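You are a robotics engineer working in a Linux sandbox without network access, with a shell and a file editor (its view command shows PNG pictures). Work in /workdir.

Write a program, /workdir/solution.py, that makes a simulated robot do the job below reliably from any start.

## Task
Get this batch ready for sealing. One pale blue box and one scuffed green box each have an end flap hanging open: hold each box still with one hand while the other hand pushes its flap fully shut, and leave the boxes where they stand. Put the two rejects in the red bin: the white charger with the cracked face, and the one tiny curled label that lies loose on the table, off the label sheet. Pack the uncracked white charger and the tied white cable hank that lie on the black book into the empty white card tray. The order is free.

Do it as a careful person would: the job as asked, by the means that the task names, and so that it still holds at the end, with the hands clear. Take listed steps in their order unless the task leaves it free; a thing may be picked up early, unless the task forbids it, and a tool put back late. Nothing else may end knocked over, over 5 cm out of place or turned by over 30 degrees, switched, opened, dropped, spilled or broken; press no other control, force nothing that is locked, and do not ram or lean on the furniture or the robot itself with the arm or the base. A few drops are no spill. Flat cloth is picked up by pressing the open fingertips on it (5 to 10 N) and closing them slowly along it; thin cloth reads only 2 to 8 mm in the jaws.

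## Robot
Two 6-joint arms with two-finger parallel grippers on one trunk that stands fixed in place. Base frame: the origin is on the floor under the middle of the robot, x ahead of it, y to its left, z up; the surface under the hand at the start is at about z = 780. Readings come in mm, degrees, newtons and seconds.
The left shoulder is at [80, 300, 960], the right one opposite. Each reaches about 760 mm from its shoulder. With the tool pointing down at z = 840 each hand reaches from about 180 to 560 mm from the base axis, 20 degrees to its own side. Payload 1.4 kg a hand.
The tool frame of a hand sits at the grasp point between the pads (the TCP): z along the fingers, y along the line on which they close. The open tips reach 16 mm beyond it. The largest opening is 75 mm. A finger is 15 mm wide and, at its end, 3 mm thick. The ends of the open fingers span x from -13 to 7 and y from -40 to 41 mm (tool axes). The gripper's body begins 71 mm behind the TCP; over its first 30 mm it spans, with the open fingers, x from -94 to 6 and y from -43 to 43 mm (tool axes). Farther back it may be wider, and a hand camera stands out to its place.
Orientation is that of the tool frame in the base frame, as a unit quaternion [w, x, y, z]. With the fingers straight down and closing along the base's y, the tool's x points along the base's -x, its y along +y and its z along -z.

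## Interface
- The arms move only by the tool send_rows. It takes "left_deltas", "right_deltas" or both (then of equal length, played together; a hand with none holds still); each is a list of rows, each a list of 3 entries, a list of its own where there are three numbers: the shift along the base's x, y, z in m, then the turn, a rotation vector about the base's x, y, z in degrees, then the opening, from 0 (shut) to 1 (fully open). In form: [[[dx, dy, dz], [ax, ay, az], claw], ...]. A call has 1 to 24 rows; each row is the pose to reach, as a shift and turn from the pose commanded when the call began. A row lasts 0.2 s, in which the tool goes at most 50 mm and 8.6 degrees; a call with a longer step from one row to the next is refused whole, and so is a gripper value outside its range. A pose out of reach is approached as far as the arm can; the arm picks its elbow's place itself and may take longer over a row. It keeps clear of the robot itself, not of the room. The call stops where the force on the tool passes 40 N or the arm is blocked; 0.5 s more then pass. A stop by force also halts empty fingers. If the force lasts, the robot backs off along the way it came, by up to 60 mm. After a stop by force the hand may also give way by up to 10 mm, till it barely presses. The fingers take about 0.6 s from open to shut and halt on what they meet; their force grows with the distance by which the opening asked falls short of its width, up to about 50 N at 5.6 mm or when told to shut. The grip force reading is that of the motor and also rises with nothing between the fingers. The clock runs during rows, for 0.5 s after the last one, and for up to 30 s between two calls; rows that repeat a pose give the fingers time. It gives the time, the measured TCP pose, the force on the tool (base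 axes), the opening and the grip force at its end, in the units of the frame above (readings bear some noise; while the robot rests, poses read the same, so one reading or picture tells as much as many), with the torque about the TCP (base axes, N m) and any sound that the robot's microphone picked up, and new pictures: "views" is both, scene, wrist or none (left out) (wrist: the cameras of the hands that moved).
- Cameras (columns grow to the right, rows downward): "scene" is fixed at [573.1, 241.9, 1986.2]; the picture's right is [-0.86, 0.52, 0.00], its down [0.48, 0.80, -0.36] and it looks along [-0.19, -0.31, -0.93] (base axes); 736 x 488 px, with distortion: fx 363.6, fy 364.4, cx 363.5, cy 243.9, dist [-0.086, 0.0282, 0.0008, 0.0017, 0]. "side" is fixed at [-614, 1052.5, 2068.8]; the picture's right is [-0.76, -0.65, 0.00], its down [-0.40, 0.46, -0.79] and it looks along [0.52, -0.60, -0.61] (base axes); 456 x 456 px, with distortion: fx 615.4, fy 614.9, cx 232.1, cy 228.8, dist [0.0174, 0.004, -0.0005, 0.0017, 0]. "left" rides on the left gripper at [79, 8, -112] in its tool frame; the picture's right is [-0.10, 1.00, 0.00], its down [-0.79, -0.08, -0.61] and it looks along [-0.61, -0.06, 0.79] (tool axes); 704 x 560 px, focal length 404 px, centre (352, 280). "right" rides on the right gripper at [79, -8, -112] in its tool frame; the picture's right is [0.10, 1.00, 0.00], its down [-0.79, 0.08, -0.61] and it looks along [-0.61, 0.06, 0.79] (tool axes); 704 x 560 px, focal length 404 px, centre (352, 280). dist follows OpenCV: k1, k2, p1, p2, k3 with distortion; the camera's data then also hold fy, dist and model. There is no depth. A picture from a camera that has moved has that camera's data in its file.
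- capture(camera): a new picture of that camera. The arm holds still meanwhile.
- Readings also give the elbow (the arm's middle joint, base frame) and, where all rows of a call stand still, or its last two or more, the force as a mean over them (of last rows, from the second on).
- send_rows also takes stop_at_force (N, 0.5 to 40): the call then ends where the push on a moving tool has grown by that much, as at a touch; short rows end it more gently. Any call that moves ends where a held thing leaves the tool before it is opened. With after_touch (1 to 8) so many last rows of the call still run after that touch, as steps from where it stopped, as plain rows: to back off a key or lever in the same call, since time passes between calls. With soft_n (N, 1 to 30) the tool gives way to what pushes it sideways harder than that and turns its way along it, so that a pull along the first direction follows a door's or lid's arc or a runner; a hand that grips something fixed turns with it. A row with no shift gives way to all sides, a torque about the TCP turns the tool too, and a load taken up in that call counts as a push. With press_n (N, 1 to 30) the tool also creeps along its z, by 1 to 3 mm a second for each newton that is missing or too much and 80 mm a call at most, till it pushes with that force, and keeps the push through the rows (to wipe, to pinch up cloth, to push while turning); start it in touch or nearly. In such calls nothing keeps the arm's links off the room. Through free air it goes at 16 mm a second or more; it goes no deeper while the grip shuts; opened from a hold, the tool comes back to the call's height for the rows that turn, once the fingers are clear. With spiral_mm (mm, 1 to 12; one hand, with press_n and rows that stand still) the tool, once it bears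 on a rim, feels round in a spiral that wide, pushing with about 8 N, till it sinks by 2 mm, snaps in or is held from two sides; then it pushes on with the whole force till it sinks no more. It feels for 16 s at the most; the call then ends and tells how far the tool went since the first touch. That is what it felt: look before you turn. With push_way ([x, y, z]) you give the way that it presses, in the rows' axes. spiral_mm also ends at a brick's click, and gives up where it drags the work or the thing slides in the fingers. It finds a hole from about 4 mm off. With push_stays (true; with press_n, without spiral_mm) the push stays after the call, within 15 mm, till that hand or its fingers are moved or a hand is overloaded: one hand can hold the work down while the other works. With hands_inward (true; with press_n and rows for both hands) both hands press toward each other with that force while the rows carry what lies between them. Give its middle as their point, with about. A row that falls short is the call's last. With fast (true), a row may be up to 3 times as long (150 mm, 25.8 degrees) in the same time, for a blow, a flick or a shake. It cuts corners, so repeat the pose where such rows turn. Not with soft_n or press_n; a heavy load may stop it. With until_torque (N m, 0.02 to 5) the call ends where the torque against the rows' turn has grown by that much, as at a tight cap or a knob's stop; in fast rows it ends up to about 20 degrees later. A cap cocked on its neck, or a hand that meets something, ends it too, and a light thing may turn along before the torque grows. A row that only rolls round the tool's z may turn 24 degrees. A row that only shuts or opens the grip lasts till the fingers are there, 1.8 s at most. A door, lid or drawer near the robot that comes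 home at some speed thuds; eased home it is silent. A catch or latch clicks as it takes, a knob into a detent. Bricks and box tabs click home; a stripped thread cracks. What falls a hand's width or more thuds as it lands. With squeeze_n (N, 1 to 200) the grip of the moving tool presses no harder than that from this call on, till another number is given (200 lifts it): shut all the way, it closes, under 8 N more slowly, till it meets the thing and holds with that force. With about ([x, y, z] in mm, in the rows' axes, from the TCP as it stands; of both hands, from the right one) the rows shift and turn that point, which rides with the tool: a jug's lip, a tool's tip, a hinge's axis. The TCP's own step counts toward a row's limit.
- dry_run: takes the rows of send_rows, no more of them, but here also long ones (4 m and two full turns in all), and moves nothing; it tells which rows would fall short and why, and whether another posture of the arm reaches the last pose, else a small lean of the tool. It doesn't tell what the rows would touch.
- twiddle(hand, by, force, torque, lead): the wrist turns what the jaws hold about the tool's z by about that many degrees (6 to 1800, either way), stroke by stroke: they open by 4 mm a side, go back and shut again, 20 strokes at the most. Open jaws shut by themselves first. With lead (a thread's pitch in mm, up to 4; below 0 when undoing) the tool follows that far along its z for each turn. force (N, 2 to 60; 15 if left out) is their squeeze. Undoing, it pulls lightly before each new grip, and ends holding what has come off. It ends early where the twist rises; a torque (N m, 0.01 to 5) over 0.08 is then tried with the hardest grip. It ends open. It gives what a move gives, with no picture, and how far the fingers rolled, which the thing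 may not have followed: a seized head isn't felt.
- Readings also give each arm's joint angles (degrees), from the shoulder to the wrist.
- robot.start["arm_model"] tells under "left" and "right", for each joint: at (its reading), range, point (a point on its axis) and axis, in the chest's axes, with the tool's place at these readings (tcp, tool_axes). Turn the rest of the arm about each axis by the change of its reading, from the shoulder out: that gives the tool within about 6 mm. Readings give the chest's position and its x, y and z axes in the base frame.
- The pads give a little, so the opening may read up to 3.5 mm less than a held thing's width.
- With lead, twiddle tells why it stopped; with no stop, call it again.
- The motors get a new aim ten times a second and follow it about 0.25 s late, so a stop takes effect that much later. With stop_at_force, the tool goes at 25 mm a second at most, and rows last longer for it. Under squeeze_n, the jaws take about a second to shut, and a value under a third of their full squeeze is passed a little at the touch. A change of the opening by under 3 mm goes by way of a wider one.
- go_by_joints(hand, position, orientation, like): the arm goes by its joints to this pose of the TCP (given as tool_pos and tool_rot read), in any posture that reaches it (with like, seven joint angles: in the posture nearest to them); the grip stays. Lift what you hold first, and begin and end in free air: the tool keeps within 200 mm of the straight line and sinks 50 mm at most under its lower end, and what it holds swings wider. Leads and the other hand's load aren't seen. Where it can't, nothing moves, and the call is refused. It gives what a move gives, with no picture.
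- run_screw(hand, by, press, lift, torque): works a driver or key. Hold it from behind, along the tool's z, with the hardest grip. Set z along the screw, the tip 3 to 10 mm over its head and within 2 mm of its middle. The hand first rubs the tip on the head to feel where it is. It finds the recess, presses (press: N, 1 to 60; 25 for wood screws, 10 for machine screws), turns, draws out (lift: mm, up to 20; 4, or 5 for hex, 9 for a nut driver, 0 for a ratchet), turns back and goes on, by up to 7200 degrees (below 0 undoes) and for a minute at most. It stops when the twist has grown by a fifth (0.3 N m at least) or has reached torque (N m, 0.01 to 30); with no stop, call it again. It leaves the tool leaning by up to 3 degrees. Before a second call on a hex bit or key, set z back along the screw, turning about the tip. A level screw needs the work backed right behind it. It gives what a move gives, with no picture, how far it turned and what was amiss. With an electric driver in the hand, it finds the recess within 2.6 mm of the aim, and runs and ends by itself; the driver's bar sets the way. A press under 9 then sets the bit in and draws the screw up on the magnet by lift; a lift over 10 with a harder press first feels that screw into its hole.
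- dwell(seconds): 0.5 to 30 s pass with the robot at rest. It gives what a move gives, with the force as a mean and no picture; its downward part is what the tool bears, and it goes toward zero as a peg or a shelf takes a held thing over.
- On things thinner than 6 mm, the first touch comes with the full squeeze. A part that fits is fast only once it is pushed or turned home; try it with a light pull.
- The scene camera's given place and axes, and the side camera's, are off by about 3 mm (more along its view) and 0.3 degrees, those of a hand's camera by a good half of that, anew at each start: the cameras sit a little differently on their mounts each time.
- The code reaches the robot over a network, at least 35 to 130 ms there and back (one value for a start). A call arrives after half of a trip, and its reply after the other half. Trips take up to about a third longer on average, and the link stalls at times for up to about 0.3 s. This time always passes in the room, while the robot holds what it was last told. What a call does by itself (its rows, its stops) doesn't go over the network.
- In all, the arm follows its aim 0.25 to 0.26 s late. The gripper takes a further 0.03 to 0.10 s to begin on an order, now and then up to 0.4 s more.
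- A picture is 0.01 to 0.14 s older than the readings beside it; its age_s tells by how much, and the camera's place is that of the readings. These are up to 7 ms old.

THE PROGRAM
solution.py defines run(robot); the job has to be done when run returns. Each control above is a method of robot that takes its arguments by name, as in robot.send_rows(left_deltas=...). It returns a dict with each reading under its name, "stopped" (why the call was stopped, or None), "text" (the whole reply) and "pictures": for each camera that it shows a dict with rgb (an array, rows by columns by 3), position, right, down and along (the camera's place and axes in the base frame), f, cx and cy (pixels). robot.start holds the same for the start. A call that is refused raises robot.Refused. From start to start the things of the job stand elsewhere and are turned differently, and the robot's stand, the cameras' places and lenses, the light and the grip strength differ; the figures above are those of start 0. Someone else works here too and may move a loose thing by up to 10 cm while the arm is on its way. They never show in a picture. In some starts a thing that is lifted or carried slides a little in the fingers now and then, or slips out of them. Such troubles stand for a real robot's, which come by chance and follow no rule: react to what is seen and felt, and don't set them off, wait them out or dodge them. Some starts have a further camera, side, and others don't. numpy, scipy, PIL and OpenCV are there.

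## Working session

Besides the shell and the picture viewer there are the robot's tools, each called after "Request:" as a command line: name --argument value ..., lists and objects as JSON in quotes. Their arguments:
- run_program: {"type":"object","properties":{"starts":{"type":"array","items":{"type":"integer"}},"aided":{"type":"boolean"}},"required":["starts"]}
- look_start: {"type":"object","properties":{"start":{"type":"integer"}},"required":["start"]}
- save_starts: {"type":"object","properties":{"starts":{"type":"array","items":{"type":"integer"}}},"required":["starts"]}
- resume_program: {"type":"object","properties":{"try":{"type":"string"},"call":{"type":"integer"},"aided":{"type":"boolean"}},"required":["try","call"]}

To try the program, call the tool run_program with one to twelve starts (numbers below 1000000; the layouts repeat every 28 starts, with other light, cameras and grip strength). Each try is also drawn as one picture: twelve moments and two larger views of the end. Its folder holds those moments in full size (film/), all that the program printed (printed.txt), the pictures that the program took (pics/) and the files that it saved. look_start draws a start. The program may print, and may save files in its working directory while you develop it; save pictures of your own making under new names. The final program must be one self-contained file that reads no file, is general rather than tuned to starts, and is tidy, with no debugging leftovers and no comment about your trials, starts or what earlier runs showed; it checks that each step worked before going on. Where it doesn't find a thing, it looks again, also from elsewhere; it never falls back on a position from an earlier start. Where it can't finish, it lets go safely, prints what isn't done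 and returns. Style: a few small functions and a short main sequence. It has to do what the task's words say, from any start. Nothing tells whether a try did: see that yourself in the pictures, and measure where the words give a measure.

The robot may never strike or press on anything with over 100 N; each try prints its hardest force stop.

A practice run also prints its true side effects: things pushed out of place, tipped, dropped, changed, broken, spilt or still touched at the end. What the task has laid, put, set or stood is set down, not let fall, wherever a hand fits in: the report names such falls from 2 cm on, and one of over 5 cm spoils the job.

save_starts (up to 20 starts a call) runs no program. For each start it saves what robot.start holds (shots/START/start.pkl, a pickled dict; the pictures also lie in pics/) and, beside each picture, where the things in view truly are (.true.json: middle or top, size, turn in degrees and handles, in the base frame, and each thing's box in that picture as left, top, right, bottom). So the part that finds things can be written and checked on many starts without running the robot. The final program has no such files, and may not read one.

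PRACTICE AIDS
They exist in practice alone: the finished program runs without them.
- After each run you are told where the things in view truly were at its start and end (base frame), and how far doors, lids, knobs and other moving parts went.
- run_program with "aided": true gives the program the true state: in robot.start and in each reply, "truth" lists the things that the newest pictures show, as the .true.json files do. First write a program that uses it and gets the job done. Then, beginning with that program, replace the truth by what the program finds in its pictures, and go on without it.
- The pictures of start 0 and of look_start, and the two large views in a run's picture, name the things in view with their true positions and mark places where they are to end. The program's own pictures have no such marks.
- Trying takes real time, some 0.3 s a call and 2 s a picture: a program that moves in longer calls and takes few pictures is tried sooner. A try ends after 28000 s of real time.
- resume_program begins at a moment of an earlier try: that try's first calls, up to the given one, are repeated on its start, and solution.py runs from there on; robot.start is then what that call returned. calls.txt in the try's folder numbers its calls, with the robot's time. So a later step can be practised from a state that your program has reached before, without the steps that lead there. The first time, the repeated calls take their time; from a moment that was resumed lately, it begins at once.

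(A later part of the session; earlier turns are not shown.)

```bash
cd /workdir; cat src/g_job.py
```

```text
# ---------------------------------------------------------------- the jobs

def follow(plan, before, after):
    """A plan carried along with its thing from one place to another."""
    spin = rot('z', after[2] - before[2])
    return plan._replace(poses=[(spin @ (position - (*before[:2], 0)) + (*after[:2], 0), spin @ axes)
                                for position, axes in plan.poses])


def approach(arm, name, planner):
    """Goes over a thing and looks, anew if it has moved; gives a plan that fits its place."""
    places = arm.world.places
    for _ in range(4):
        before, plan = places[name], planner()
        arm.travel(plan.poses[0], plan.width)
        if not sight(arm, name):
            search(arm, name)
        elif apart(before, places[name]) < 9:
            return follow(plan, before, places[name])
    raise Trouble('the %s does not show at one place' % name)


def close_in(arm, name, plan):
    """Comes down to just over a thing and aims once more."""
    before = arm.world.places[name]
    arm.way_down = plan.poses[:2]
    arm.move(plan.poses[:2], 10)
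    arm.settle(plan.poses[1], 4)
    if not sight(arm, name, close=True) or apart(before, arm.world.places[name]) > 9:
        raise Trouble('the %s is no longer where it was' % name)
    return follow(plan, before, arm.world.places[name])


def lower(arm, plan, spare=0):
    """Comes down the last part of a plan, but for a spare height, till the hand is held up; tells what is left."""
    *poses, (position, axes) = arm.way_down = plan.poses
    for pose in poses[2:] + [(position + spare * UP, axes)]:
        if arm.creep(pose, -UP, 28, stop_at_force=22) > 6:
            break
    return arm.pose[0][2] - position[2] - spare


def taken(arm, name, plan):
    """The thing as it sits in the shut jaws, squared and centred by them."""
    position, axes = arm.pose
    origin, own = (arm.world.point(name) - position) @ axes, axes.T @ rot('z', arm.world.places[name][2])
    across_jaws = own[:, abs(own[1]).argmax()]
    square = turn(np.degrees(np.cross(across_jaws, (0, np.sign(across_jaws[1]), 0))))
    middle = own[:, 2] * size(name)[2] / 2
    return Load(name, (origin + middle) * (1, 0, 1) - square @ middle, square @ own, plan)


def pinch(arm, pose, firmly):
    """Shuts the fingers on the label at just the right height; firmly, if it may have stuck to the table."""
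    arm.settle(pose, (2.5, 2.5, 1.3))
    if abs(arm.pose[0][2] - pose[0][2]) > 2.5:
        raise Trouble('the fingertips do not come to the height of the label')
    arm.grip(0, 200 if firmly else 2)


def scrape(arm, pose):
    """Slides the fingertips together on the table, so that the label buckles up between them."""
    arm.creep((pose[0] - 10 * UP, pose[1]), -UP, 14)
    for opening in range(24, -1, -6):
        arm.grip(opening)


def pick_up(arm, name, container):
    world = arm.world
    plan = approach(arm, name, lambda: plan_grasp(arm, name, tilt_for(world, arm.hand, container)))
    plan = close_in(arm, name, plan)
    if lower(arm, plan) > 6:
        raise Trouble('the fingers met something over the %s' % name)
    if 'label' not in name:
        arm.grip(0)
    elif name == 'label flat' or world.misses % 3 == 2:
        scrape(arm, plan.poses[-1])
    else:
        pinch(arm, plan.poses[-1], world.misses > 0)
    if not -13 < arm.width - GRIP_WIDTH[name] < 9:
        arm.grip(plan.width)
        world.lose(name, world.places[name])
        raise Trouble('the jaws did not close on the %s' % name)
    arm.load = taken(arm, name, plan)
    place = world.places.pop(name)
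    arm.leave()
    if stayed_behind(world, arm.look(), name, place):
        arm.load, world.misses = None, world.misses + ('label' in name)
        raise Trouble('the %s stayed behind' % name)


def wipe_off(arm):
    """A label may cling to a finger: the open fingers touch the floor, then shut and open there till it is off."""
    (position, axes), width = arm.pose, arm.opening
    arm.creep((position - (DROP + 8) * UP, axes), -UP, 12)
    for _ in range(6):
        arm.go((position + 40 * UP, axes), 6)
        if not clings(arm):
            return
        arm.go((position - DROP * UP, axes), 2.5)
        arm.grip(0)
        arm.grip(width)


def let_go(arm, width):
    (position, axes), load = arm.pose, arm.load
    arm.load = None
    arm.grip(width)
    arm.world.put(load.name, (*(position + axes @ load.origin)[:2], azimuth(axes @ load.axes[:, 0])))


def set_down(arm, container):
    """The label is let go just over the floor, which would else fold it round a fingertip."""
    plan = approach(arm, container, lambda: plan_set_down(arm, container))
    plan, sticky = close_in(arm, container, plan), 'label' in arm.load.name
    if lower(arm, plan, DROP * sticky) > 13:
        search(arm, container)
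        raise Trouble('the hand met something over the %s' % container)
    let_go(arm, plan.width)
    if sticky:
        wipe_off(arm)
    arm.leave()


def check_inside(arm, name, container):
    """Looks for a thing in its container, from where the hand is and then from a better place."""
    world = arm.world
    if not lies_there(world, arm.look(), name, container):
        arm.travel(plan_view(arm, world.point(name)), 75)
        if not lies_there(world, arm.look(), name, container):
            world.lose(name, world.places[name])
            raise Trouble('the %s does not show in the %s' % (name, container))


def put_back(arm):
    """Sets what a hand still holds down where it was taken."""
    plan = arm.load.plan
    arm.travel(plan.poses[0])
    arm.move(plan.poses[:2], 10)
    lower(arm, plan)
    let_go(arm, plan.width)
    arm.leave()


def carry(arm, thing, container):
    world = arm.world
    if arm.load and arm.load.name not in FORMS[thing]:
        put_back(arm)
    if container not in world.places:
        search(arm, container)
    known = [arm.load.name] if arm.load else [form for form in FORMS[thing] if form in world.places]
    name = known[0] if known else search(arm, *FORMS[thing])
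    if not world.holds(container, name):
        if not arm.load:
            pick_up(arm, name, container)
        set_down(arm, container)
    check_inside(arm, name, container)


def room_for(arm, plan):
    return swept(arm, plan.poses[:2] + plan.poses[2::4], plan.width)


def roles(arms, name):
    """The arm that pushes a flap, and the room that it leaves to the one that holds the box."""
    options = []
    for pusher, hold_first in itertools.product(arms, (False, True)):
        holder = pusher.other
        with suppress(Trouble):
            spared = room_for(holder, plan_hold(holder, name)) if hold_first else None
            push = plan_push(pusher, name, spared)
            hold = plan_hold(holder, name, room_for(pusher, push))
            options.append((push.cost + hold.cost, pusher, room_for(holder, hold)))
    if not options:
        raise Trouble('the two hands do not fit at the %s' % name)
    return min(options, key=lambda option: option[0])[1:]


def hold_down(arm, name, other):
    """Presses on a box's top and keeps the push."""
    _, (position, axes), beyond = close_in(arm, name, approach(arm, name, lambda: plan_hold(arm, name, other))).poses
    touch = position - HOVER * UP, axes
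    arm.press(touch, beyond)
    if abs(arm.pose[0][2] - touch[0][2]) > 8 or arm.reply[arm.hand + '_ft_force'][2] < 5 or not arm.preload:
        raise Trouble('the %s hand does not bear on the %s' % (arm.hand, name))


def push_home(arm, name, plan):
    """Pushes a flap along its arc till the box holds the fingers up, and draws back."""
    inward = rot('z', arm.world.places[name][2])[:, 1]
    for part in np.array_split(range(2, len(plan.poses)), 5):
        if not arm.other.preload:
            raise Trouble('the %s is no longer held' % name)
        arm.move([plan.poses[i] for i in part], 5)
    position, axes = plan.poses[-1]
    short = arm.creep((position + 6 * inward, axes), inward, 25)
    arm.settle((position - 15 * inward + 5 * UP, axes), 9)
    arm.leave()
    if short > 10:
        raise Trouble('the flap of the %s did not go home' % name)


def shut_flap(arms, name):
    world = arms[0].world
    for arm in arms:
        if arm.load:
            put_back(arm)
    if name not in world.places:
        search(arms[0], name)
    park(*arms)
    pusher, spared = roles(arms, name)
    holder = pusher.other
    plan = approach(pusher, name, lambda: plan_push(pusher, name, spared))
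    before = world.places[name]
    hold_down(holder, name, room_for(pusher, plan))
    if apart(before, world.places[name]) > 9:
        raise Trouble('the %s has moved' % name)
    push_home(pusher, name, close_in(pusher, name, follow(plan, before, world.places[name])))
    world.flaps[name] = 0
    world.forget(world.slot[name], .95)
    shut = shows_shut(world, pusher.look(), name)
    holder.leave()
    if not shut:
        world.flaps[name] = HANGING
        raise Trouble('the flap of the %s does not show shut' % name)


def attempt(arms, job, *arguments):
    """Tries a job a few times, and ends with empty hands; tells what went wrong, if it failed."""
    for _ in range(4):
        try:
            return job(*arguments)
        except (Trouble, arms[0].robot.Refused) as trouble:
            reason = trouble
        for arm in sorted(arms, key=lambda arm: arm.preload is not None):
            with suppress(Trouble):
                arm.leave()
        if isinstance(reason, Missing):
            break
    for arm in arms:
        if arm.load:
            with suppress(Trouble):
                put_back(arm)
    return reason


def get_to_know(robot, left, right):
    """Clears the view, finds the things and learns the arms' errors."""
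    world = left.world
    for arm in (left, right):
        arm.rise(95)
    park(left, right)
    picture = overview(robot, world)
    first = survey(left)
    for name in ('charger', 'hank') * ('book' in world.places):
        find(world, first, name, around(world.places['book'], 130))
    find(world, picture, 'cracked charger', TABLE_AREA)
    park(left)
    survey(right)


def run(robot):
    world = World()
    arms = left, right = Arm(robot, world, 'left'), Arm(robot, world, 'right')
    left.other, right.other = right, left
    get_to_know(robot, left, right)
    jobs = {'bin the label': (carry, right, 'label', 'bin'),
            'bin the cracked charger': (carry, right, 'cracked charger', 'bin'),
            'pack the charger': (carry, left, 'charger', 'tray'),
            'pack the hank': (carry, left, 'hank', 'tray'),
            'shut the blue box': (shut_flap, arms, 'blue box'),
            'shut the green box': (shut_flap, arms, 'green box')}
    undone = dict.fromkeys(jobs, 'not begun')
    for _ in range(3):
        undone = {task: reason for task in undone if (reason := attempt(arms, *jobs[task]))}
    park(left, right)
    for task, reason in undone.items():
        print('Not done: %s, since %s.' % (task, reason))
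```

View /workdir/m.png

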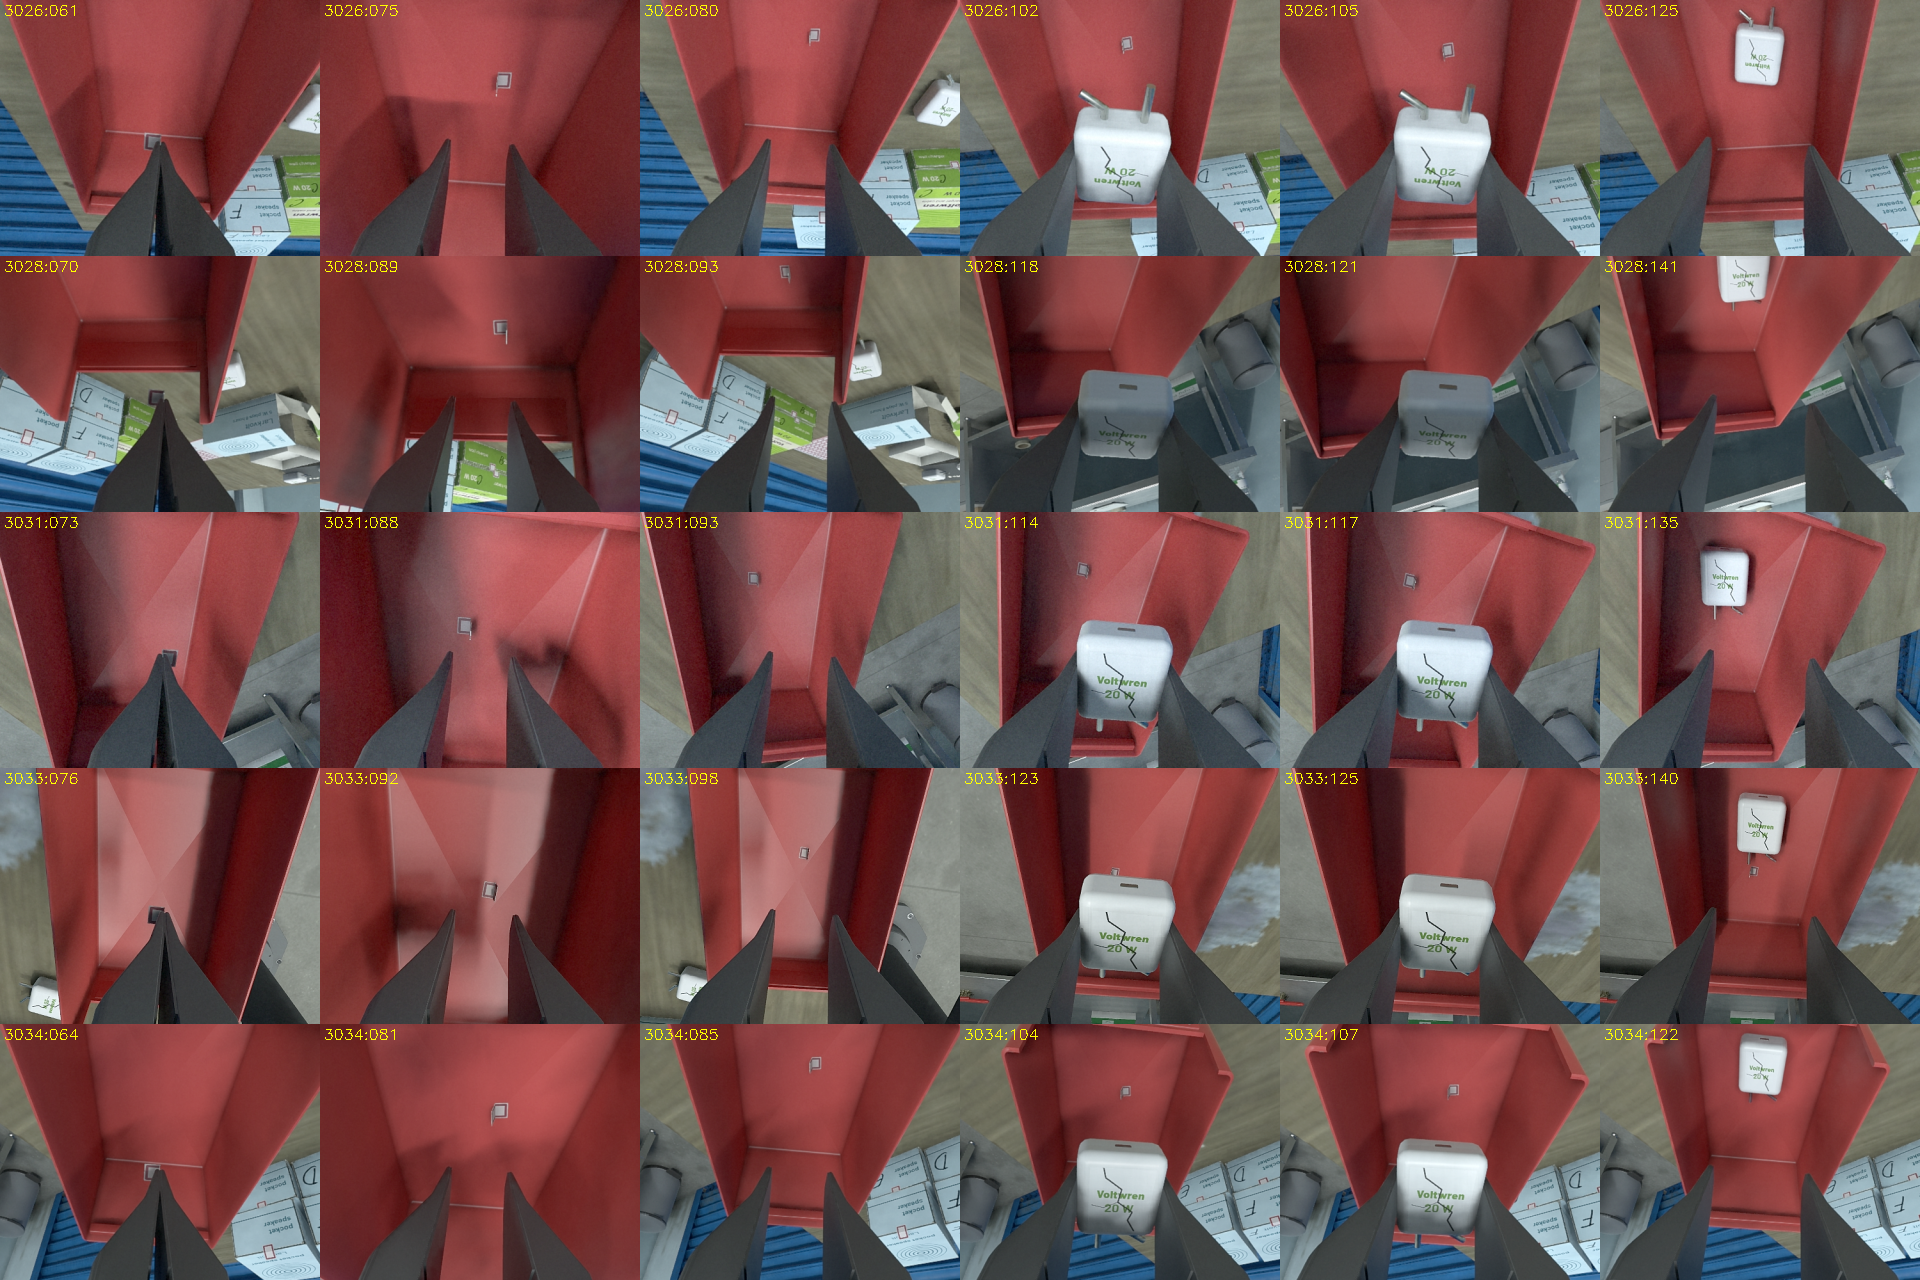

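```bash
cd /workdir; cat src/d_plan.py; cat dev/ml.py; cat dev/tp.py
```

```text
# ---------------------------------------------------------------- planning

# A plan holds poses from high above down to the goal, their cost, and the opening to come down with.
Plan = namedtuple('Plan', 'poses cost width')
# A held thing: its name, its origin and axes in the tool frame, and the plan that took it.
Load = namedtuple('Load', 'name origin axes plan')
PAD = np.array([-1., 0., 6.])
HOVER, DROP, HOLDING_FORCE = 8, 12, 11


def corners(load):
    """Points all over a held thing, in the tool frame."""
    points = [grid(*[np.linspace(-h, h, 2 + int(h / 12)) for h in b.half]) @ b.axes.T + b.centre
              for b in SOLIDS.get(load.name, SHAPES[load.name])]
    return np.concatenate(points) @ load.axes.T + load.origin


def hand_balls(width, load=None):
    """The hand, and what it holds, as centres and radii in the tool frame."""
    fingers = [(x, side * (width / 2 + y), z, 0)
               for z, rear, front, thick in finger_sections((16, 9, 1, -8, -17, -26, -36, -46, -55))
               for x in np.linspace(rear, front, 2 + int((front - rear) / 24))
               for side in (-1, 1) for y in (0, thick)]
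    balls = np.concatenate([
        fingers, grid(np.linspace(-91, 2, 7), np.linspace(-1, 1, 7) * (width / 2 + 22), [-62], [6]),
        grid(np.linspace(-87, -2, 6), span(38, 19), (-76, -94), [9]),
        grid([-44], [0], (-115, -145, -175), [34]), grid((5, 25, 45, 65), [0], [-117], [11]),
        [(84, 0, -119, 19)]])
    balls[:, 3] += .03 * (16 - balls[:, 2])
    if load:
        balls = np.r_[balls, np.pad(corners(load), ((0, 0), (0, 1)))]
    return balls[:, :3], balls[:, 3]


def body_balls(hand, pose, balls):
    """The hand's balls at these poses, with those of wrist, forearm and upper arm."""
    _, (shoulder, _), (elbow, _), (neck, _), (wrist, ahead), _ = joint_lines(hand, *pose)
    arm = np.stack([wrist + 75 * ahead, wrist + 35 * ahead, *np.linspace(neck, elbow, 6),
                    *np.linspace(elbow, shoulder, 6)[1:-1]], 1)
    return (np.concatenate([balls[0] @ inverse(pose[1]) + pose[0][:, None], arm], 1),
            np.r_[balls[1], 42, 42, np.full(6, 51), np.full(4, 35)])


def bulk(arm, pose, balls):
    """An arm's balls as they truly lie, and as the robot's own guard reckons them from the readings."""
    guarded = np.r_[balls[0], [WRIST + (0, 0, 75)]], np.r_[balls[1], 55]
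    return body_balls(arm.hand, pose, balls), body_balls(arm.hand, arm.world.reading(arm.hand, pose), guarded)


def swept(arm, poses, width):
    """The bulk of an arm in all these poses, with its berth."""
    both = bulk(arm, tuple(map(np.array, zip(*poses))), hand_balls(width, arm.load))
    return [(centres.reshape(-1, 3), np.tile(radii, len(poses)) + berth)
            for (centres, radii), berth in zip(both, (6, arm.berth))]


def clearance(arm, pose, balls, obstacles, other=None):
    """The room, up to 30 mm, that the arm has at each pose, also from the other arm's bulk."""
    centres, radii = body_balls(arm.hand, pose, balls)
    gaps = np.full(centres.shape[:2], 30.) + radii
    for b in obstacles:
        near = centres[..., 2] < b.centre[2] + abs(b.axes[2]) @ b.half + gaps
        gaps[near] = np.minimum(gaps[near], distance(centres[near], b))
    room = (gaps - radii).min(1)
    for (centres, radii), (points, sizes) in zip(bulk(arm, pose, balls), other) if other else ():
        for group in (sizes < 36, sizes >= 36):
            gaps, index = cKDTree(points[group]).query(centres, distance_upper_bound=85 + sizes[group].max())
            room = np.minimum(room, (gaps - np.r_[sizes[group], 0][index] - radii).min(1))
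    return room


def within_reach(coords):
    """The same arm coordinates, drawn in and pitched up as far as the arm's limits ask."""
    coords = np.array(coords)
    for _ in range(3):
        pitch = np.radians(coords[..., 3])
        level = np.sqrt(np.maximum(496 ** 2 - (coords[..., 2] + NECK * np.cos(pitch)) ** 2, 0))
        coords[..., 1] = np.minimum(coords[..., 1], level + 20 + NECK * np.sin(pitch))
        coords[..., 3] = np.maximum(coords[..., 3], 87 - arm_plane(coords)[2])
    return coords


def stops(top, rim=0):
    """The stops on the way down past a top or a rim: each one's height over the goal, and how far
    it is drawn back toward the wrist. Drawn back, the camera sees the near side of a wide rim."""
    heights = np.r_[max(95, top + 40), top + 15, np.linspace(top + 3, 0, 3 + int(top / 50))]
    backs = np.maximum(heights - max(42, top - 40), 0)
    backs[:2] += rim
    heights[1:3] += rim / 3
    return list(zip(heights, backs))


def way_in(arm, positions, axes, halts):
    """Poses at these stops over goals. Those that are drawn back keep within the arm's reach."""
    poses = []
    for height, back in halts:
        pose = positions + height * UP - back * axes[..., 2] * (1, 1, 0), axes
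        poses.append(arm.posed(within_reach(arm.coords(pose))) if back else pose)
    return poses


def in_between(poses):
    """The poses at each third of the way from one of these to the next."""
    return [(a[0] + share * (b[0] - a[0]), turn(share * turn_between(a[1], b[1])) @ a[1])
            for a, b in zip(poses, poses[1:]) for share in (1 / 3, 2 / 3)]


def choose(arm, stages, cost, room):
    """The cheapest way through the stages, counting the wrist's turn, limits and tight room.

    stages(index) gives poses, the goal last, and room(index) the clearance, for some candidates.
    """
    def cramped(spare):
        return np.where(spare > 0, 16 * np.exp(-abs(spare) / 6), np.inf)

    index = np.flatnonzero(np.isfinite(cost))
    goals = stages(index)[-1]
    cost[index] += .03 * norm(turn_between(arm.pose[1], goals[1]))
    least = cost[index] + cramped(slack(arm.coords(goals)))
    index, least = index[np.argsort(least)], np.sort(least)
    best, lowest = None, np.inf
    for first in range(0, min(len(index), 6000), 100):
        if least[first] >= lowest:
            break
        batch = index[first:first + 100]
        free, spare = room(batch), np.min([slack(arm.coords(pose)) for pose in stages(batch)], 0)
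        total = np.where(free > 0, cost[batch] + cramped(spare) + 30 * np.exp(-abs(free) / 3), np.inf)
        if total.min() < lowest:
            best, lowest = batch[total.argmin()], total.min()
    if best is None:
        raise Trouble('the %s hand has no way there' % arm.hand)
    return [(positions[0], axes[0]) for positions, axes in stages([best])], lowest


def plan_descent(arm, positions, axes, cost, width, halts, obstacles):
    """The best of these goals to come down to from above."""
    balls = hand_balls(width, arm.load)

    def stages(index):
        return way_in(arm, positions[index], axes[index], halts)

    def room(index):
        poses = stages(index)
        return np.min([clearance(arm, pose, balls, obstacles) for pose in poses + in_between(poses[:3])], 0)

    return Plan(*choose(arm, stages, cost, room), width)


def plan_view(arm, target, twist=0):
    """A pose from which the hand's camera looks down on a point."""
    bearing = azimuth(target - root(arm.hand))
    twists, tilts, aways = grid(span(80, 10), np.arange(0, 51, 5), np.arange(70, 260, 15)).T
    axes = facing(bearing + twists, tilts)
    positions = target - axes[..., 2] * aways[:, None]
    obstacles, eyes = arm.world.obstacles(), positions + axes @ arm.eye[0]
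    cost = .1 * abs(twists - twist) + .15 * abs(tilts - 10) + .05 * abs(aways - 145)
    for margin, price in ((0, 10), (12, 5)):
        cost += price * np.any([hidden(eyes, target + 8 * UP, b._replace(half=b.half + margin)) for b in obstacles], 0)
    tall = [b._replace(half=b.half + 25) for b in obstacles]
    return plan_descent(arm, positions, axes, cost, 75, [(0, 0)], tall).poses[0]


def plan_grasp(arm, name, tilt_wanted):
    """A grasp from above, across the thing's width.

    The label is taken lengthwise, or by its sides if it lies face down. So as not to rub it down for good,
    the fingertips go no lower than its raised half needs, and the one under that half arrives first.
    """
    world, tiny, by_faces = arm.world, 'label' in name, name in ('label', 'label bent over')
    skews, tilts, leans = grid(np.arange(0, 360, 10 if tiny else 180), np.arange(-20, 56, 5),
                               span(4 if tiny else 16, 4)).T
    axes = facing(world.places[name][2] + skews + 90, tilts, leans)
    middle = world.point(name, (0, -2 * (name != 'label flat'), 0) if tiny else (0, 0, size(name)[2] / 2))
    positions = middle - axes @ (TIP if tiny else PAD)
    if by_faces:
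        positions += 3 * axes[..., 1] * (axes[..., 1] @ rot('z', world.places[name][2])[:, 1:2])
    cost = (1 + tiny) * (.25 * abs(tilts - tilt_wanted) + .9 * abs(leans))
    cost += .4 * abs(wrap(skews - 90 * (tiny and name != 'label face down'), 180))
    plans = []
    for gap, price in ((20, 0), (12, 5)):
        width = GRIP_WIDTH[name] + gap
        tips = grid((-4, 6), (-width / 2 - 2, width / 2 + 2), [16]) @ inverse(axes) + positions[:, None]
        lift = np.maximum(world.bases[name] + (.58 * size(name)[2] if tiny else 3) - tips[..., 2].min(1), 0)
        try:
            plans.append(plan_descent(arm, positions + lift[:, None] * UP, axes, cost + price, width,
                                      stops(size(name)[2]), world.obstacles()))
        except Trouble as trouble:
            failure = trouble
    if not plans:
        raise failure
    return min(plans, key=lambda plan: plan.cost)


def tray_spots(world, name):
    """Headings in the tray's axes, points for the thing's middle, and what each costs."""
    first = not any(world.holds('tray', other) for other in GRIP_WIDTH)
    quarter, skew, along, aside = grid((0, 90, 180, 270), span(12, 6), span(8, 8), span(39, 3)).T
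    points = apply(rot('z', quarter), np.c_[along, aside, 0 * aside])
    wall = np.where(quarter % 180, *size('tray')[:2]) - GRIP_WIDTH[name] / 2 - 17
    cost = .2 * abs(skew) + .1 * abs(along) + first * (.8 * abs(abs(aside) - wall) - .8 * wall)
    return quarter + skew, points, np.where(abs(aside) > 5, cost, np.inf)


def bin_spots():
    """Headings in the bin's axes, points for the gripper's middle, and what each costs."""
    quarter, skew, x, y, drop = grid((0, 90, 180, 270), span(20, 10), span(10, 10), span(75, 15), (0, 14, 34)).T
    return quarter + skew, np.c_[x, y, drop], .1 * abs(skew) + .1 * abs(x) + .03 * abs(y) + 2 * drop


def plan_set_down(arm, container):
    """A pose that sets the held thing on the floor of the tray or the bin.

    The finger on the label's sticky side should not be the higher one.
    """
    if not arm.load:
        raise Trouble('the %s hand has lost its load' % arm.hand)
    world, load, deep, sticky = arm.world, arm.load, container == 'bin', 'label' in arm.load.name
    headings, points, costs = bin_spots() if deep else tray_spots(world, load.name)
    slants = grid(np.arange(-10, 51, 10), span(16, 16)) if deep else grid(np.arange(0, 56, 5), span(30, 10))
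    spot, slant = grid(np.flatnonzero(np.isfinite(costs)), np.arange(len(slants))).astype(int).T
    axes = facing(world.places[container][2] + headings[spot], *slants[slant].T)
    width = GRIP_WIDTH[load.name] + (20 if sticky else 7)
    held = corners(load)
    middle = (held.min(0) + held.max(0)) / 2
    positions = world.point(container, points[spot]) - axes @ ((-44, 0, -45) if deep else middle)
    tips = grid((-4, 6), (-width / 2 - 3, width / 2 + 3), [17.5])
    lowest = (axes[:, 2] @ np.r_[held, tips].T).min(1)
    positions[:, 2] = TABLE + SUPPORTS[container] + points[spot, 2] - lowest
    fall = axes[:, 2] @ middle - lowest - size(load.name)[2] / 2
    cost = costs[spot] + fall * (.5 if deep else 1.2) + (.1 + .4 * sticky) * abs(slants[slant, 1])
    cost += sticky * 200 * np.maximum(-axes[:, 2, 1] * load.axes[1, 1], 0)
    halts = stops(size(container)[2], 0 if deep else 55)
    return plan_descent(arm, positions, axes, cost, width - 6, halts, world.obstacles())._replace(width=width)


def tilt_for(world, hand, container):
    """About the least tilt of the tool with which the hand reaches into a container."""
    tilts = np.arange(0, 51, 5)
    target = world.point(container, (0, 0, 20))
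    axes = facing(azimuth(target - root(hand)), tilts)
    short = slack(arm_coords(hand, target - axes @ PAD, axes)) < 25
    return 0 if container == 'bin' else min(5 * short.sum(), 45)


def flap_track(name, angles):
    """Where, in a box's axes, a fingertip bears on the flap as it stands at these angles."""
    hinge, length, sense = FLAPS[name][:3]
    edge = apply(rot('x', sense * np.asarray(angles)), (0, 0, sense * length))
    return hinge + edge * ((1, 1, .7) if sense > 0 else .76) - 5 * UP * (sense > 0)


def plan_push(arm, name, other=None):
    """A way for the shut fingers to go tip first along the flap's arc, from above to shut."""
    world, balls = arm.world, hand_balls(0)
    inward = rot('z', world.places[name][2])[:, 1]
    twists, tilts, leans, aside = grid(span(90, 10), np.arange(0, 56, 5), span(40, 10), span(15, 15)).T
    axes = facing(azimuth(inward) + twists, tilts, leans)
    fingers = balls[0][balls[1] < 1.3]
    forward = inward @ axes @ fingers.T
    lead = forward[:, fingers[:, 2] > 15].max(1) - forward[:, fingers[:, 2] < -5].max(1)
    offset = aside[:, None] * np.cross(inward, UP) - axes @ TIP - 3 * inward
    track = world.point(name, flap_track(name, np.linspace(HANGING + 18, 0, 9)))
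    start = track[0] - 8 * inward
    obstacles = [b for b in world.obstacles() if not any(
        np.allclose(b.centre, part.centre) for part in world.blocks(name)[1:])]

    def stages(index):
        return (way_in(arm, start + offset[index], axes[index], [(70, 70), (0, 0)])
                + [(point + offset[index], axes[index]) for point in track])

    def room(index):
        poses = stages(index)
        poses = [*poses[:2], *in_between(poses[:2]), poses[6], (poses[-1][0] - 7 * inward, poses[-1][1])]
        return np.min([clearance(arm, pose, balls, obstacles, other) for pose in poses], 0)

    cost = 3 * np.maximum(3 - lead, 0) + .03 * abs(twists) + .08 * abs(leans) + .1 * abs(aside) + .05 * tilts
    return Plan(*choose(arm, stages, cost, room), 0)


def plan_hold(arm, name, other=None):
    """A way to press both fingertips on a box's top, clear of the other arm.

    It presses less where the joints would give so far that the arm counts as blocked.
    """
    (half_x, half_y, top), balls, obstacles = size(name), hand_balls(24), arm.world.obstacles()
    headings, tilts, x, y = grid(np.arange(0, 360, 15), np.arange(0, 51, 5), span(half_x - 24, 17),
                                 span(half_y - 24, 14)).T
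    axes = facing(headings, tilts)
    positions = arm.world.point(name, np.c_[x, y, np.full(len(x), top)]) - axes @ (5, 0, 16)
    give = positions[:, 2] - pressing(arm.hand, (positions, axes), HOLDING_FORCE)[0][:, 2]
    forces = HOLDING_FORCE * 70 / np.maximum(give, 70)

    def stages(index):
        touch = positions[index], axes[index]
        beyond = pressing(arm.hand, touch, forces[index, None])
        return way_in(arm, *touch, [(HOVER + 65, 65), (HOVER, 0)]) + [beyond]

    def room(index):
        *poses, beyond = stages(index)
        return np.min([clearance(arm, pose, balls, obstacles, other) for pose in poses + in_between(poses)]
                      + [clearance(arm, beyond, balls, [], other)], 0)

    cost = .1 * tilts + .1 * abs(x) + .03 * abs(y) + HOLDING_FORCE - forces
    return Plan(*choose(arm, stages, cost, room), 24)


def plan_route(arm, goal, width):
    """The lowest way over everything from the present pose to a goal, in steps of one row."""
    hand, balls, obstacles = arm.hand, hand_balls(width, arm.load), arm.world.obstacles()
    other = swept(arm.other, [arm.other.pose], arm.other.width)
    ends = np.array([arm.coords(arm.pose), arm.coords(goal)])
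    cramped = min(clearance(arm, arm.posed(ends[:1]), balls, obstacles, other)[0], 0)
    best, widest = None, -np.inf
    for radius, level in itertools.product((np.inf, 260), (0, 40, 80, 130, 190)):
        over = ends.copy()
        over[:, 1] = np.minimum(ends[:, 1], radius)
        over[:, 2] = np.maximum(ends[:, 2], max(ends[:, 2].min() + level, min(ends[:, 2].max(), 150)))
        turns = [ends[0], *within_reach(over), ends[1]]
        coords = np.concatenate([rows_between(hand, a, b) for a, b in zip(turns, turns[1:])] + [ends[1:]])
        positions, axes = arm.posed(coords)
        wanted = np.minimum(norm(positions - arm.pose[0]) / 4 + cramped, norm(positions - goal[0]) / 4)
        room = (clearance(arm, (positions, axes), balls, obstacles, other) - np.minimum(wanted - 4, 22)).min()
        room = min(room, slack(coords).min() - min(slack(ends).min(), 4) + 3)
        if room > widest:
            best, widest = (positions, axes), room
        if room > 0:
            break
    if widest < -12:
        raise Trouble('the %s hand finds no free way' % hand)
    return best


def rows_between(hand, a, b):
    positions, axes = arm_pose(hand, np.linspace(a, b, 41))
    steps = max(norm(np.diff(positions, axis=0)).max() / 32, norm(turn_between(axes[:-1], axes[1:])).max() / 6.5)
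    return np.linspace(a, b, int(np.ceil(40 * steps - 1e-6)) + 1)[1:]


import sys,cv2,numpy as np
run,cam=sys.argv[1:3]; ims=[]
for n in sys.argv[3].split(','):
    im=cv2.imread('/workdir/runs/%s/pics/%03d_%s.png'%(run,int(n),cam)); im=cv2.resize((255*(im/255)**.75).astype(np.uint8)[:440],(400,250),interpolation=cv2.INTER_AREA)
    cv2.putText(im,n,(3,15),0,.5,(0,255,255),1); ims.append(im)
ims+=[0*ims[0]]*(-len(ims)%4); cv2.imwrite('/workdir/m.png',np.vstack([np.hstack(ims[i:i+4]) for i in range(0,len(ims),4)]))
from tv import *
import sys
class FA:
    coords=Arm.coords; posed=Arm.posed
    def __init__(s,w,h): s.world=w; s.hand=h; s.load=None; s.pose=arm_pose(h,np.array([0,300,150,10,0,0.]))
def mkworld(s):
    d,Tr=load_start(s); W=World()
    for n in NM: W.put(n,true_place(n,Tr))
    o=Tr['blue'][:2]-[470,-110]
    W.put('green stack',(680+o[0],-200+o[1],95)); W.put('blue stack',(675+o[0],-375+o[1],93))
    return W
def desc(a,pl,k=-1):
    p,R=pl.poses[k]; e=Rotation.from_matrix(R@DOWN).as_euler('ZXY',degrees=True)
    return 'c%.0f h%.0f t%.0f l%.0f z%.0f sl%.0f rm%.0f'%(pl.cost,e[0],-e[2],e[1],p[2],min(slack(a.coords(q)) for q in pl.poses),min(clearance(a,(p[None],R[None]),hand_balls(pl.width,a.load),a.world.obstacles())[0] for p,R in pl.poses))
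def carry(W,h,n,c):
    a=FA(W,h); out=n[:5]+': '
    try:
        g=plan_grasp(a,n,tilt_for(W,h,c)); out+=desc(a,g)
        p,R=g.poses[-1]; a.load=Load(n,(W.point(n)-p)@R,R.T@rot('z',W.places[n][2]),None); del W.places[n]; a.pose=g.poses[0]
        q=plan_set_down(a,c); out+=' > '+desc(a,q)
        p,R=q.poses[-1]; A=R@a.load.axes; out+=' d%.0f'%np.degrees(np.arccos(min(A[2,2],1)))
        W.put(n,np.r_[(p+R@a.load.origin)[:2],azimuth(A[:,0])])
    except Trouble as t: out+=' !!! '+str(t)
    return out
def flap(W,n):
    a,b=FA(W,'left'),FA(W,'right'); a.other=b; b.other=a; a.berth=b.berth=int(os.environ.get('B',2))
    try:
        p,sp=roles((a,b),n); x=plan_push(p,n,sp); y=plan_hold(p.other,n,room_for(p,x)); r=n[:5]+' '+p.hand[0]+' '+desc(p,x,-1)+' hold '+desc(p.other,y)
    except Trouble: r=n+' !!!'
    W.flaps[n]=0
    return r
import os
if __name__=='__main__':
  for s in (map(int,sys.argv[2:]) if sys.argv[2:] else [s for s in range(28) if s!=17]):
    W=mkworld(s); t0=time.time(); m=sys.argv[1]; o=[]
    if 'b' in m: o+=[carry(W,'right',n,'bin') for n in('cracked charger','label')]
    if 'l' in m: o+=[carry(W,'right',n,'bin') for n in('label','cracked charger')]
    if 't' in m: o+=[carry(W,'left',n,'tray') for n in('charger','hank')]
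    if 'f' in m: o+=[flap(W,n) for n in FLAPS]
    print(s,' | '.join(o),'%.0fs'%(time.time()-t0),flush=True)
```

```bash
cd /workdir/dev; python3 ml.py 081_start3033 left 159,163,166,179,182,186,194,198,207,217,231,247; sed -n 140,210p ../runs/081_start3033/calls.txt; tail -40 ../runs/081_start3033/calls.txt; ls ../runs/081_start3033 ../runs/081_start3033/film
```

```text
140 287.8 s capture
141 291.2 s send_rows
142 292.0 s send_rows
143 294.3 s send_rows
144 295.1 s send_rows
145 296.6 s send_rows
146 297.6 s send_rows
147 298.6 s send_rows
148 299.5 s send_rows
149 301.1 s send_rows
150 303.8 s send_rows
151 304.6 s send_rows
152 304.8 s capture
153 309.6 s send_rows
154 310.4 s send_rows
155 310.5 s capture
156 317.5 s send_rows
157 318.3 s send_rows
158 318.6 s capture
159 321.5 s send_rows
160 322.7 s send_rows
161 323.8 s send_rows
162 324.8 s send_rows
163 326.0 s send_rows
164 327.0 s send_rows
165 329.8 s send_rows
166 330.0 s capture
167 341.5 s send_rows
168 343.2 s send_rows
169 343.3 s capture
170 354.6 s send_rows
171 356.7 s send_rows
172 360.1 s send_rows
173 382.4 s send_rows
174 387.5 s send_rows
175 388.4 s send_rows
176 388.6 s capture
177 398.1 s send_rows
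178 399.7 s send_rows
179 400.6 s send_rows
180 400.7 s capture
181 405.0 s send_rows
182 405.1 s capture
183 410.7 s send_rows
184 413.5 s send_rows
185 413.7 s capture
186 415.3 s send_rows
187 416.8 s send_rows
188 418.4 s send_rows
189 419.9 s send_rows
190 421.1 s send_rows
191 422.4 s send_rows
192 423.4 s send_rows
193 424.2 s send_rows
194 425.1 s send_rows
195 426.2 s send_rows
196 427.1 s send_rows
197 430.7 s send_rows
198 430.9 s capture
199 433.8 s send_rows
200 436.7 s send_rows
201 437.5 s send_rows
202 443.0 s send_rows
203 448.0 s send_rows
204 449.0 s send_rows
205 454.5 s send_rows
206 456.1 s send_rows
207 457.0 s send_rows
208 492.4 s send_rows
209 492.6 s capture
210 501.4 s send_rows
201 437.5 s send_rows
202 443.0 s send_rows
203 448.0 s send_rows
204 449.0 s send_rows
205 454.5 s send_rows
206 456.1 s send_rows
207 457.0 s send_rows
208 492.4 s send_rows
209 492.6 s capture
210 501.4 s send_rows
211 503.2 s send_rows
212 503.4 s capture
213 507.5 s send_rows
214 507.7 s capture
215 512.9 s send_rows
216 515.4 s send_rows
217 515.5 s capture
218 516.9 s send_rows
219 517.9 s send_rows
220 518.9 s send_rows
221 520.0 s send_rows
222 521.0 s send_rows
223 522.1 s send_rows
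224 522.9 s send_rows
225 523.8 s send_rows
226 524.6 s send_rows
227 525.5 s send_rows
228 526.5 s send_rows
229 527.4 s send_rows
230 528.2 s send_rows
231 531.2 s send_rows
232 531.4 s capture
233 533.5 s send_rows
234 536.2 s send_rows
235 537.2 s send_rows
236 546.5 s send_rows
237 548.5 s send_rows
238 549.3 s send_rows
239 554.8 s send_rows
240 556.0 s send_rows
../runs/081_start3033:
calls.txt
film
film.png
pics
printed.txt
solution.py

../runs/081_start3033/film:
00_0s.png
01_36s.png
02_64s.png
03_86s.png
04_124s.png
05_162s.png
06_202s.png
07_238s.png
08_299s.png
09_382s.png
10_454s.png
11_556s.png
```

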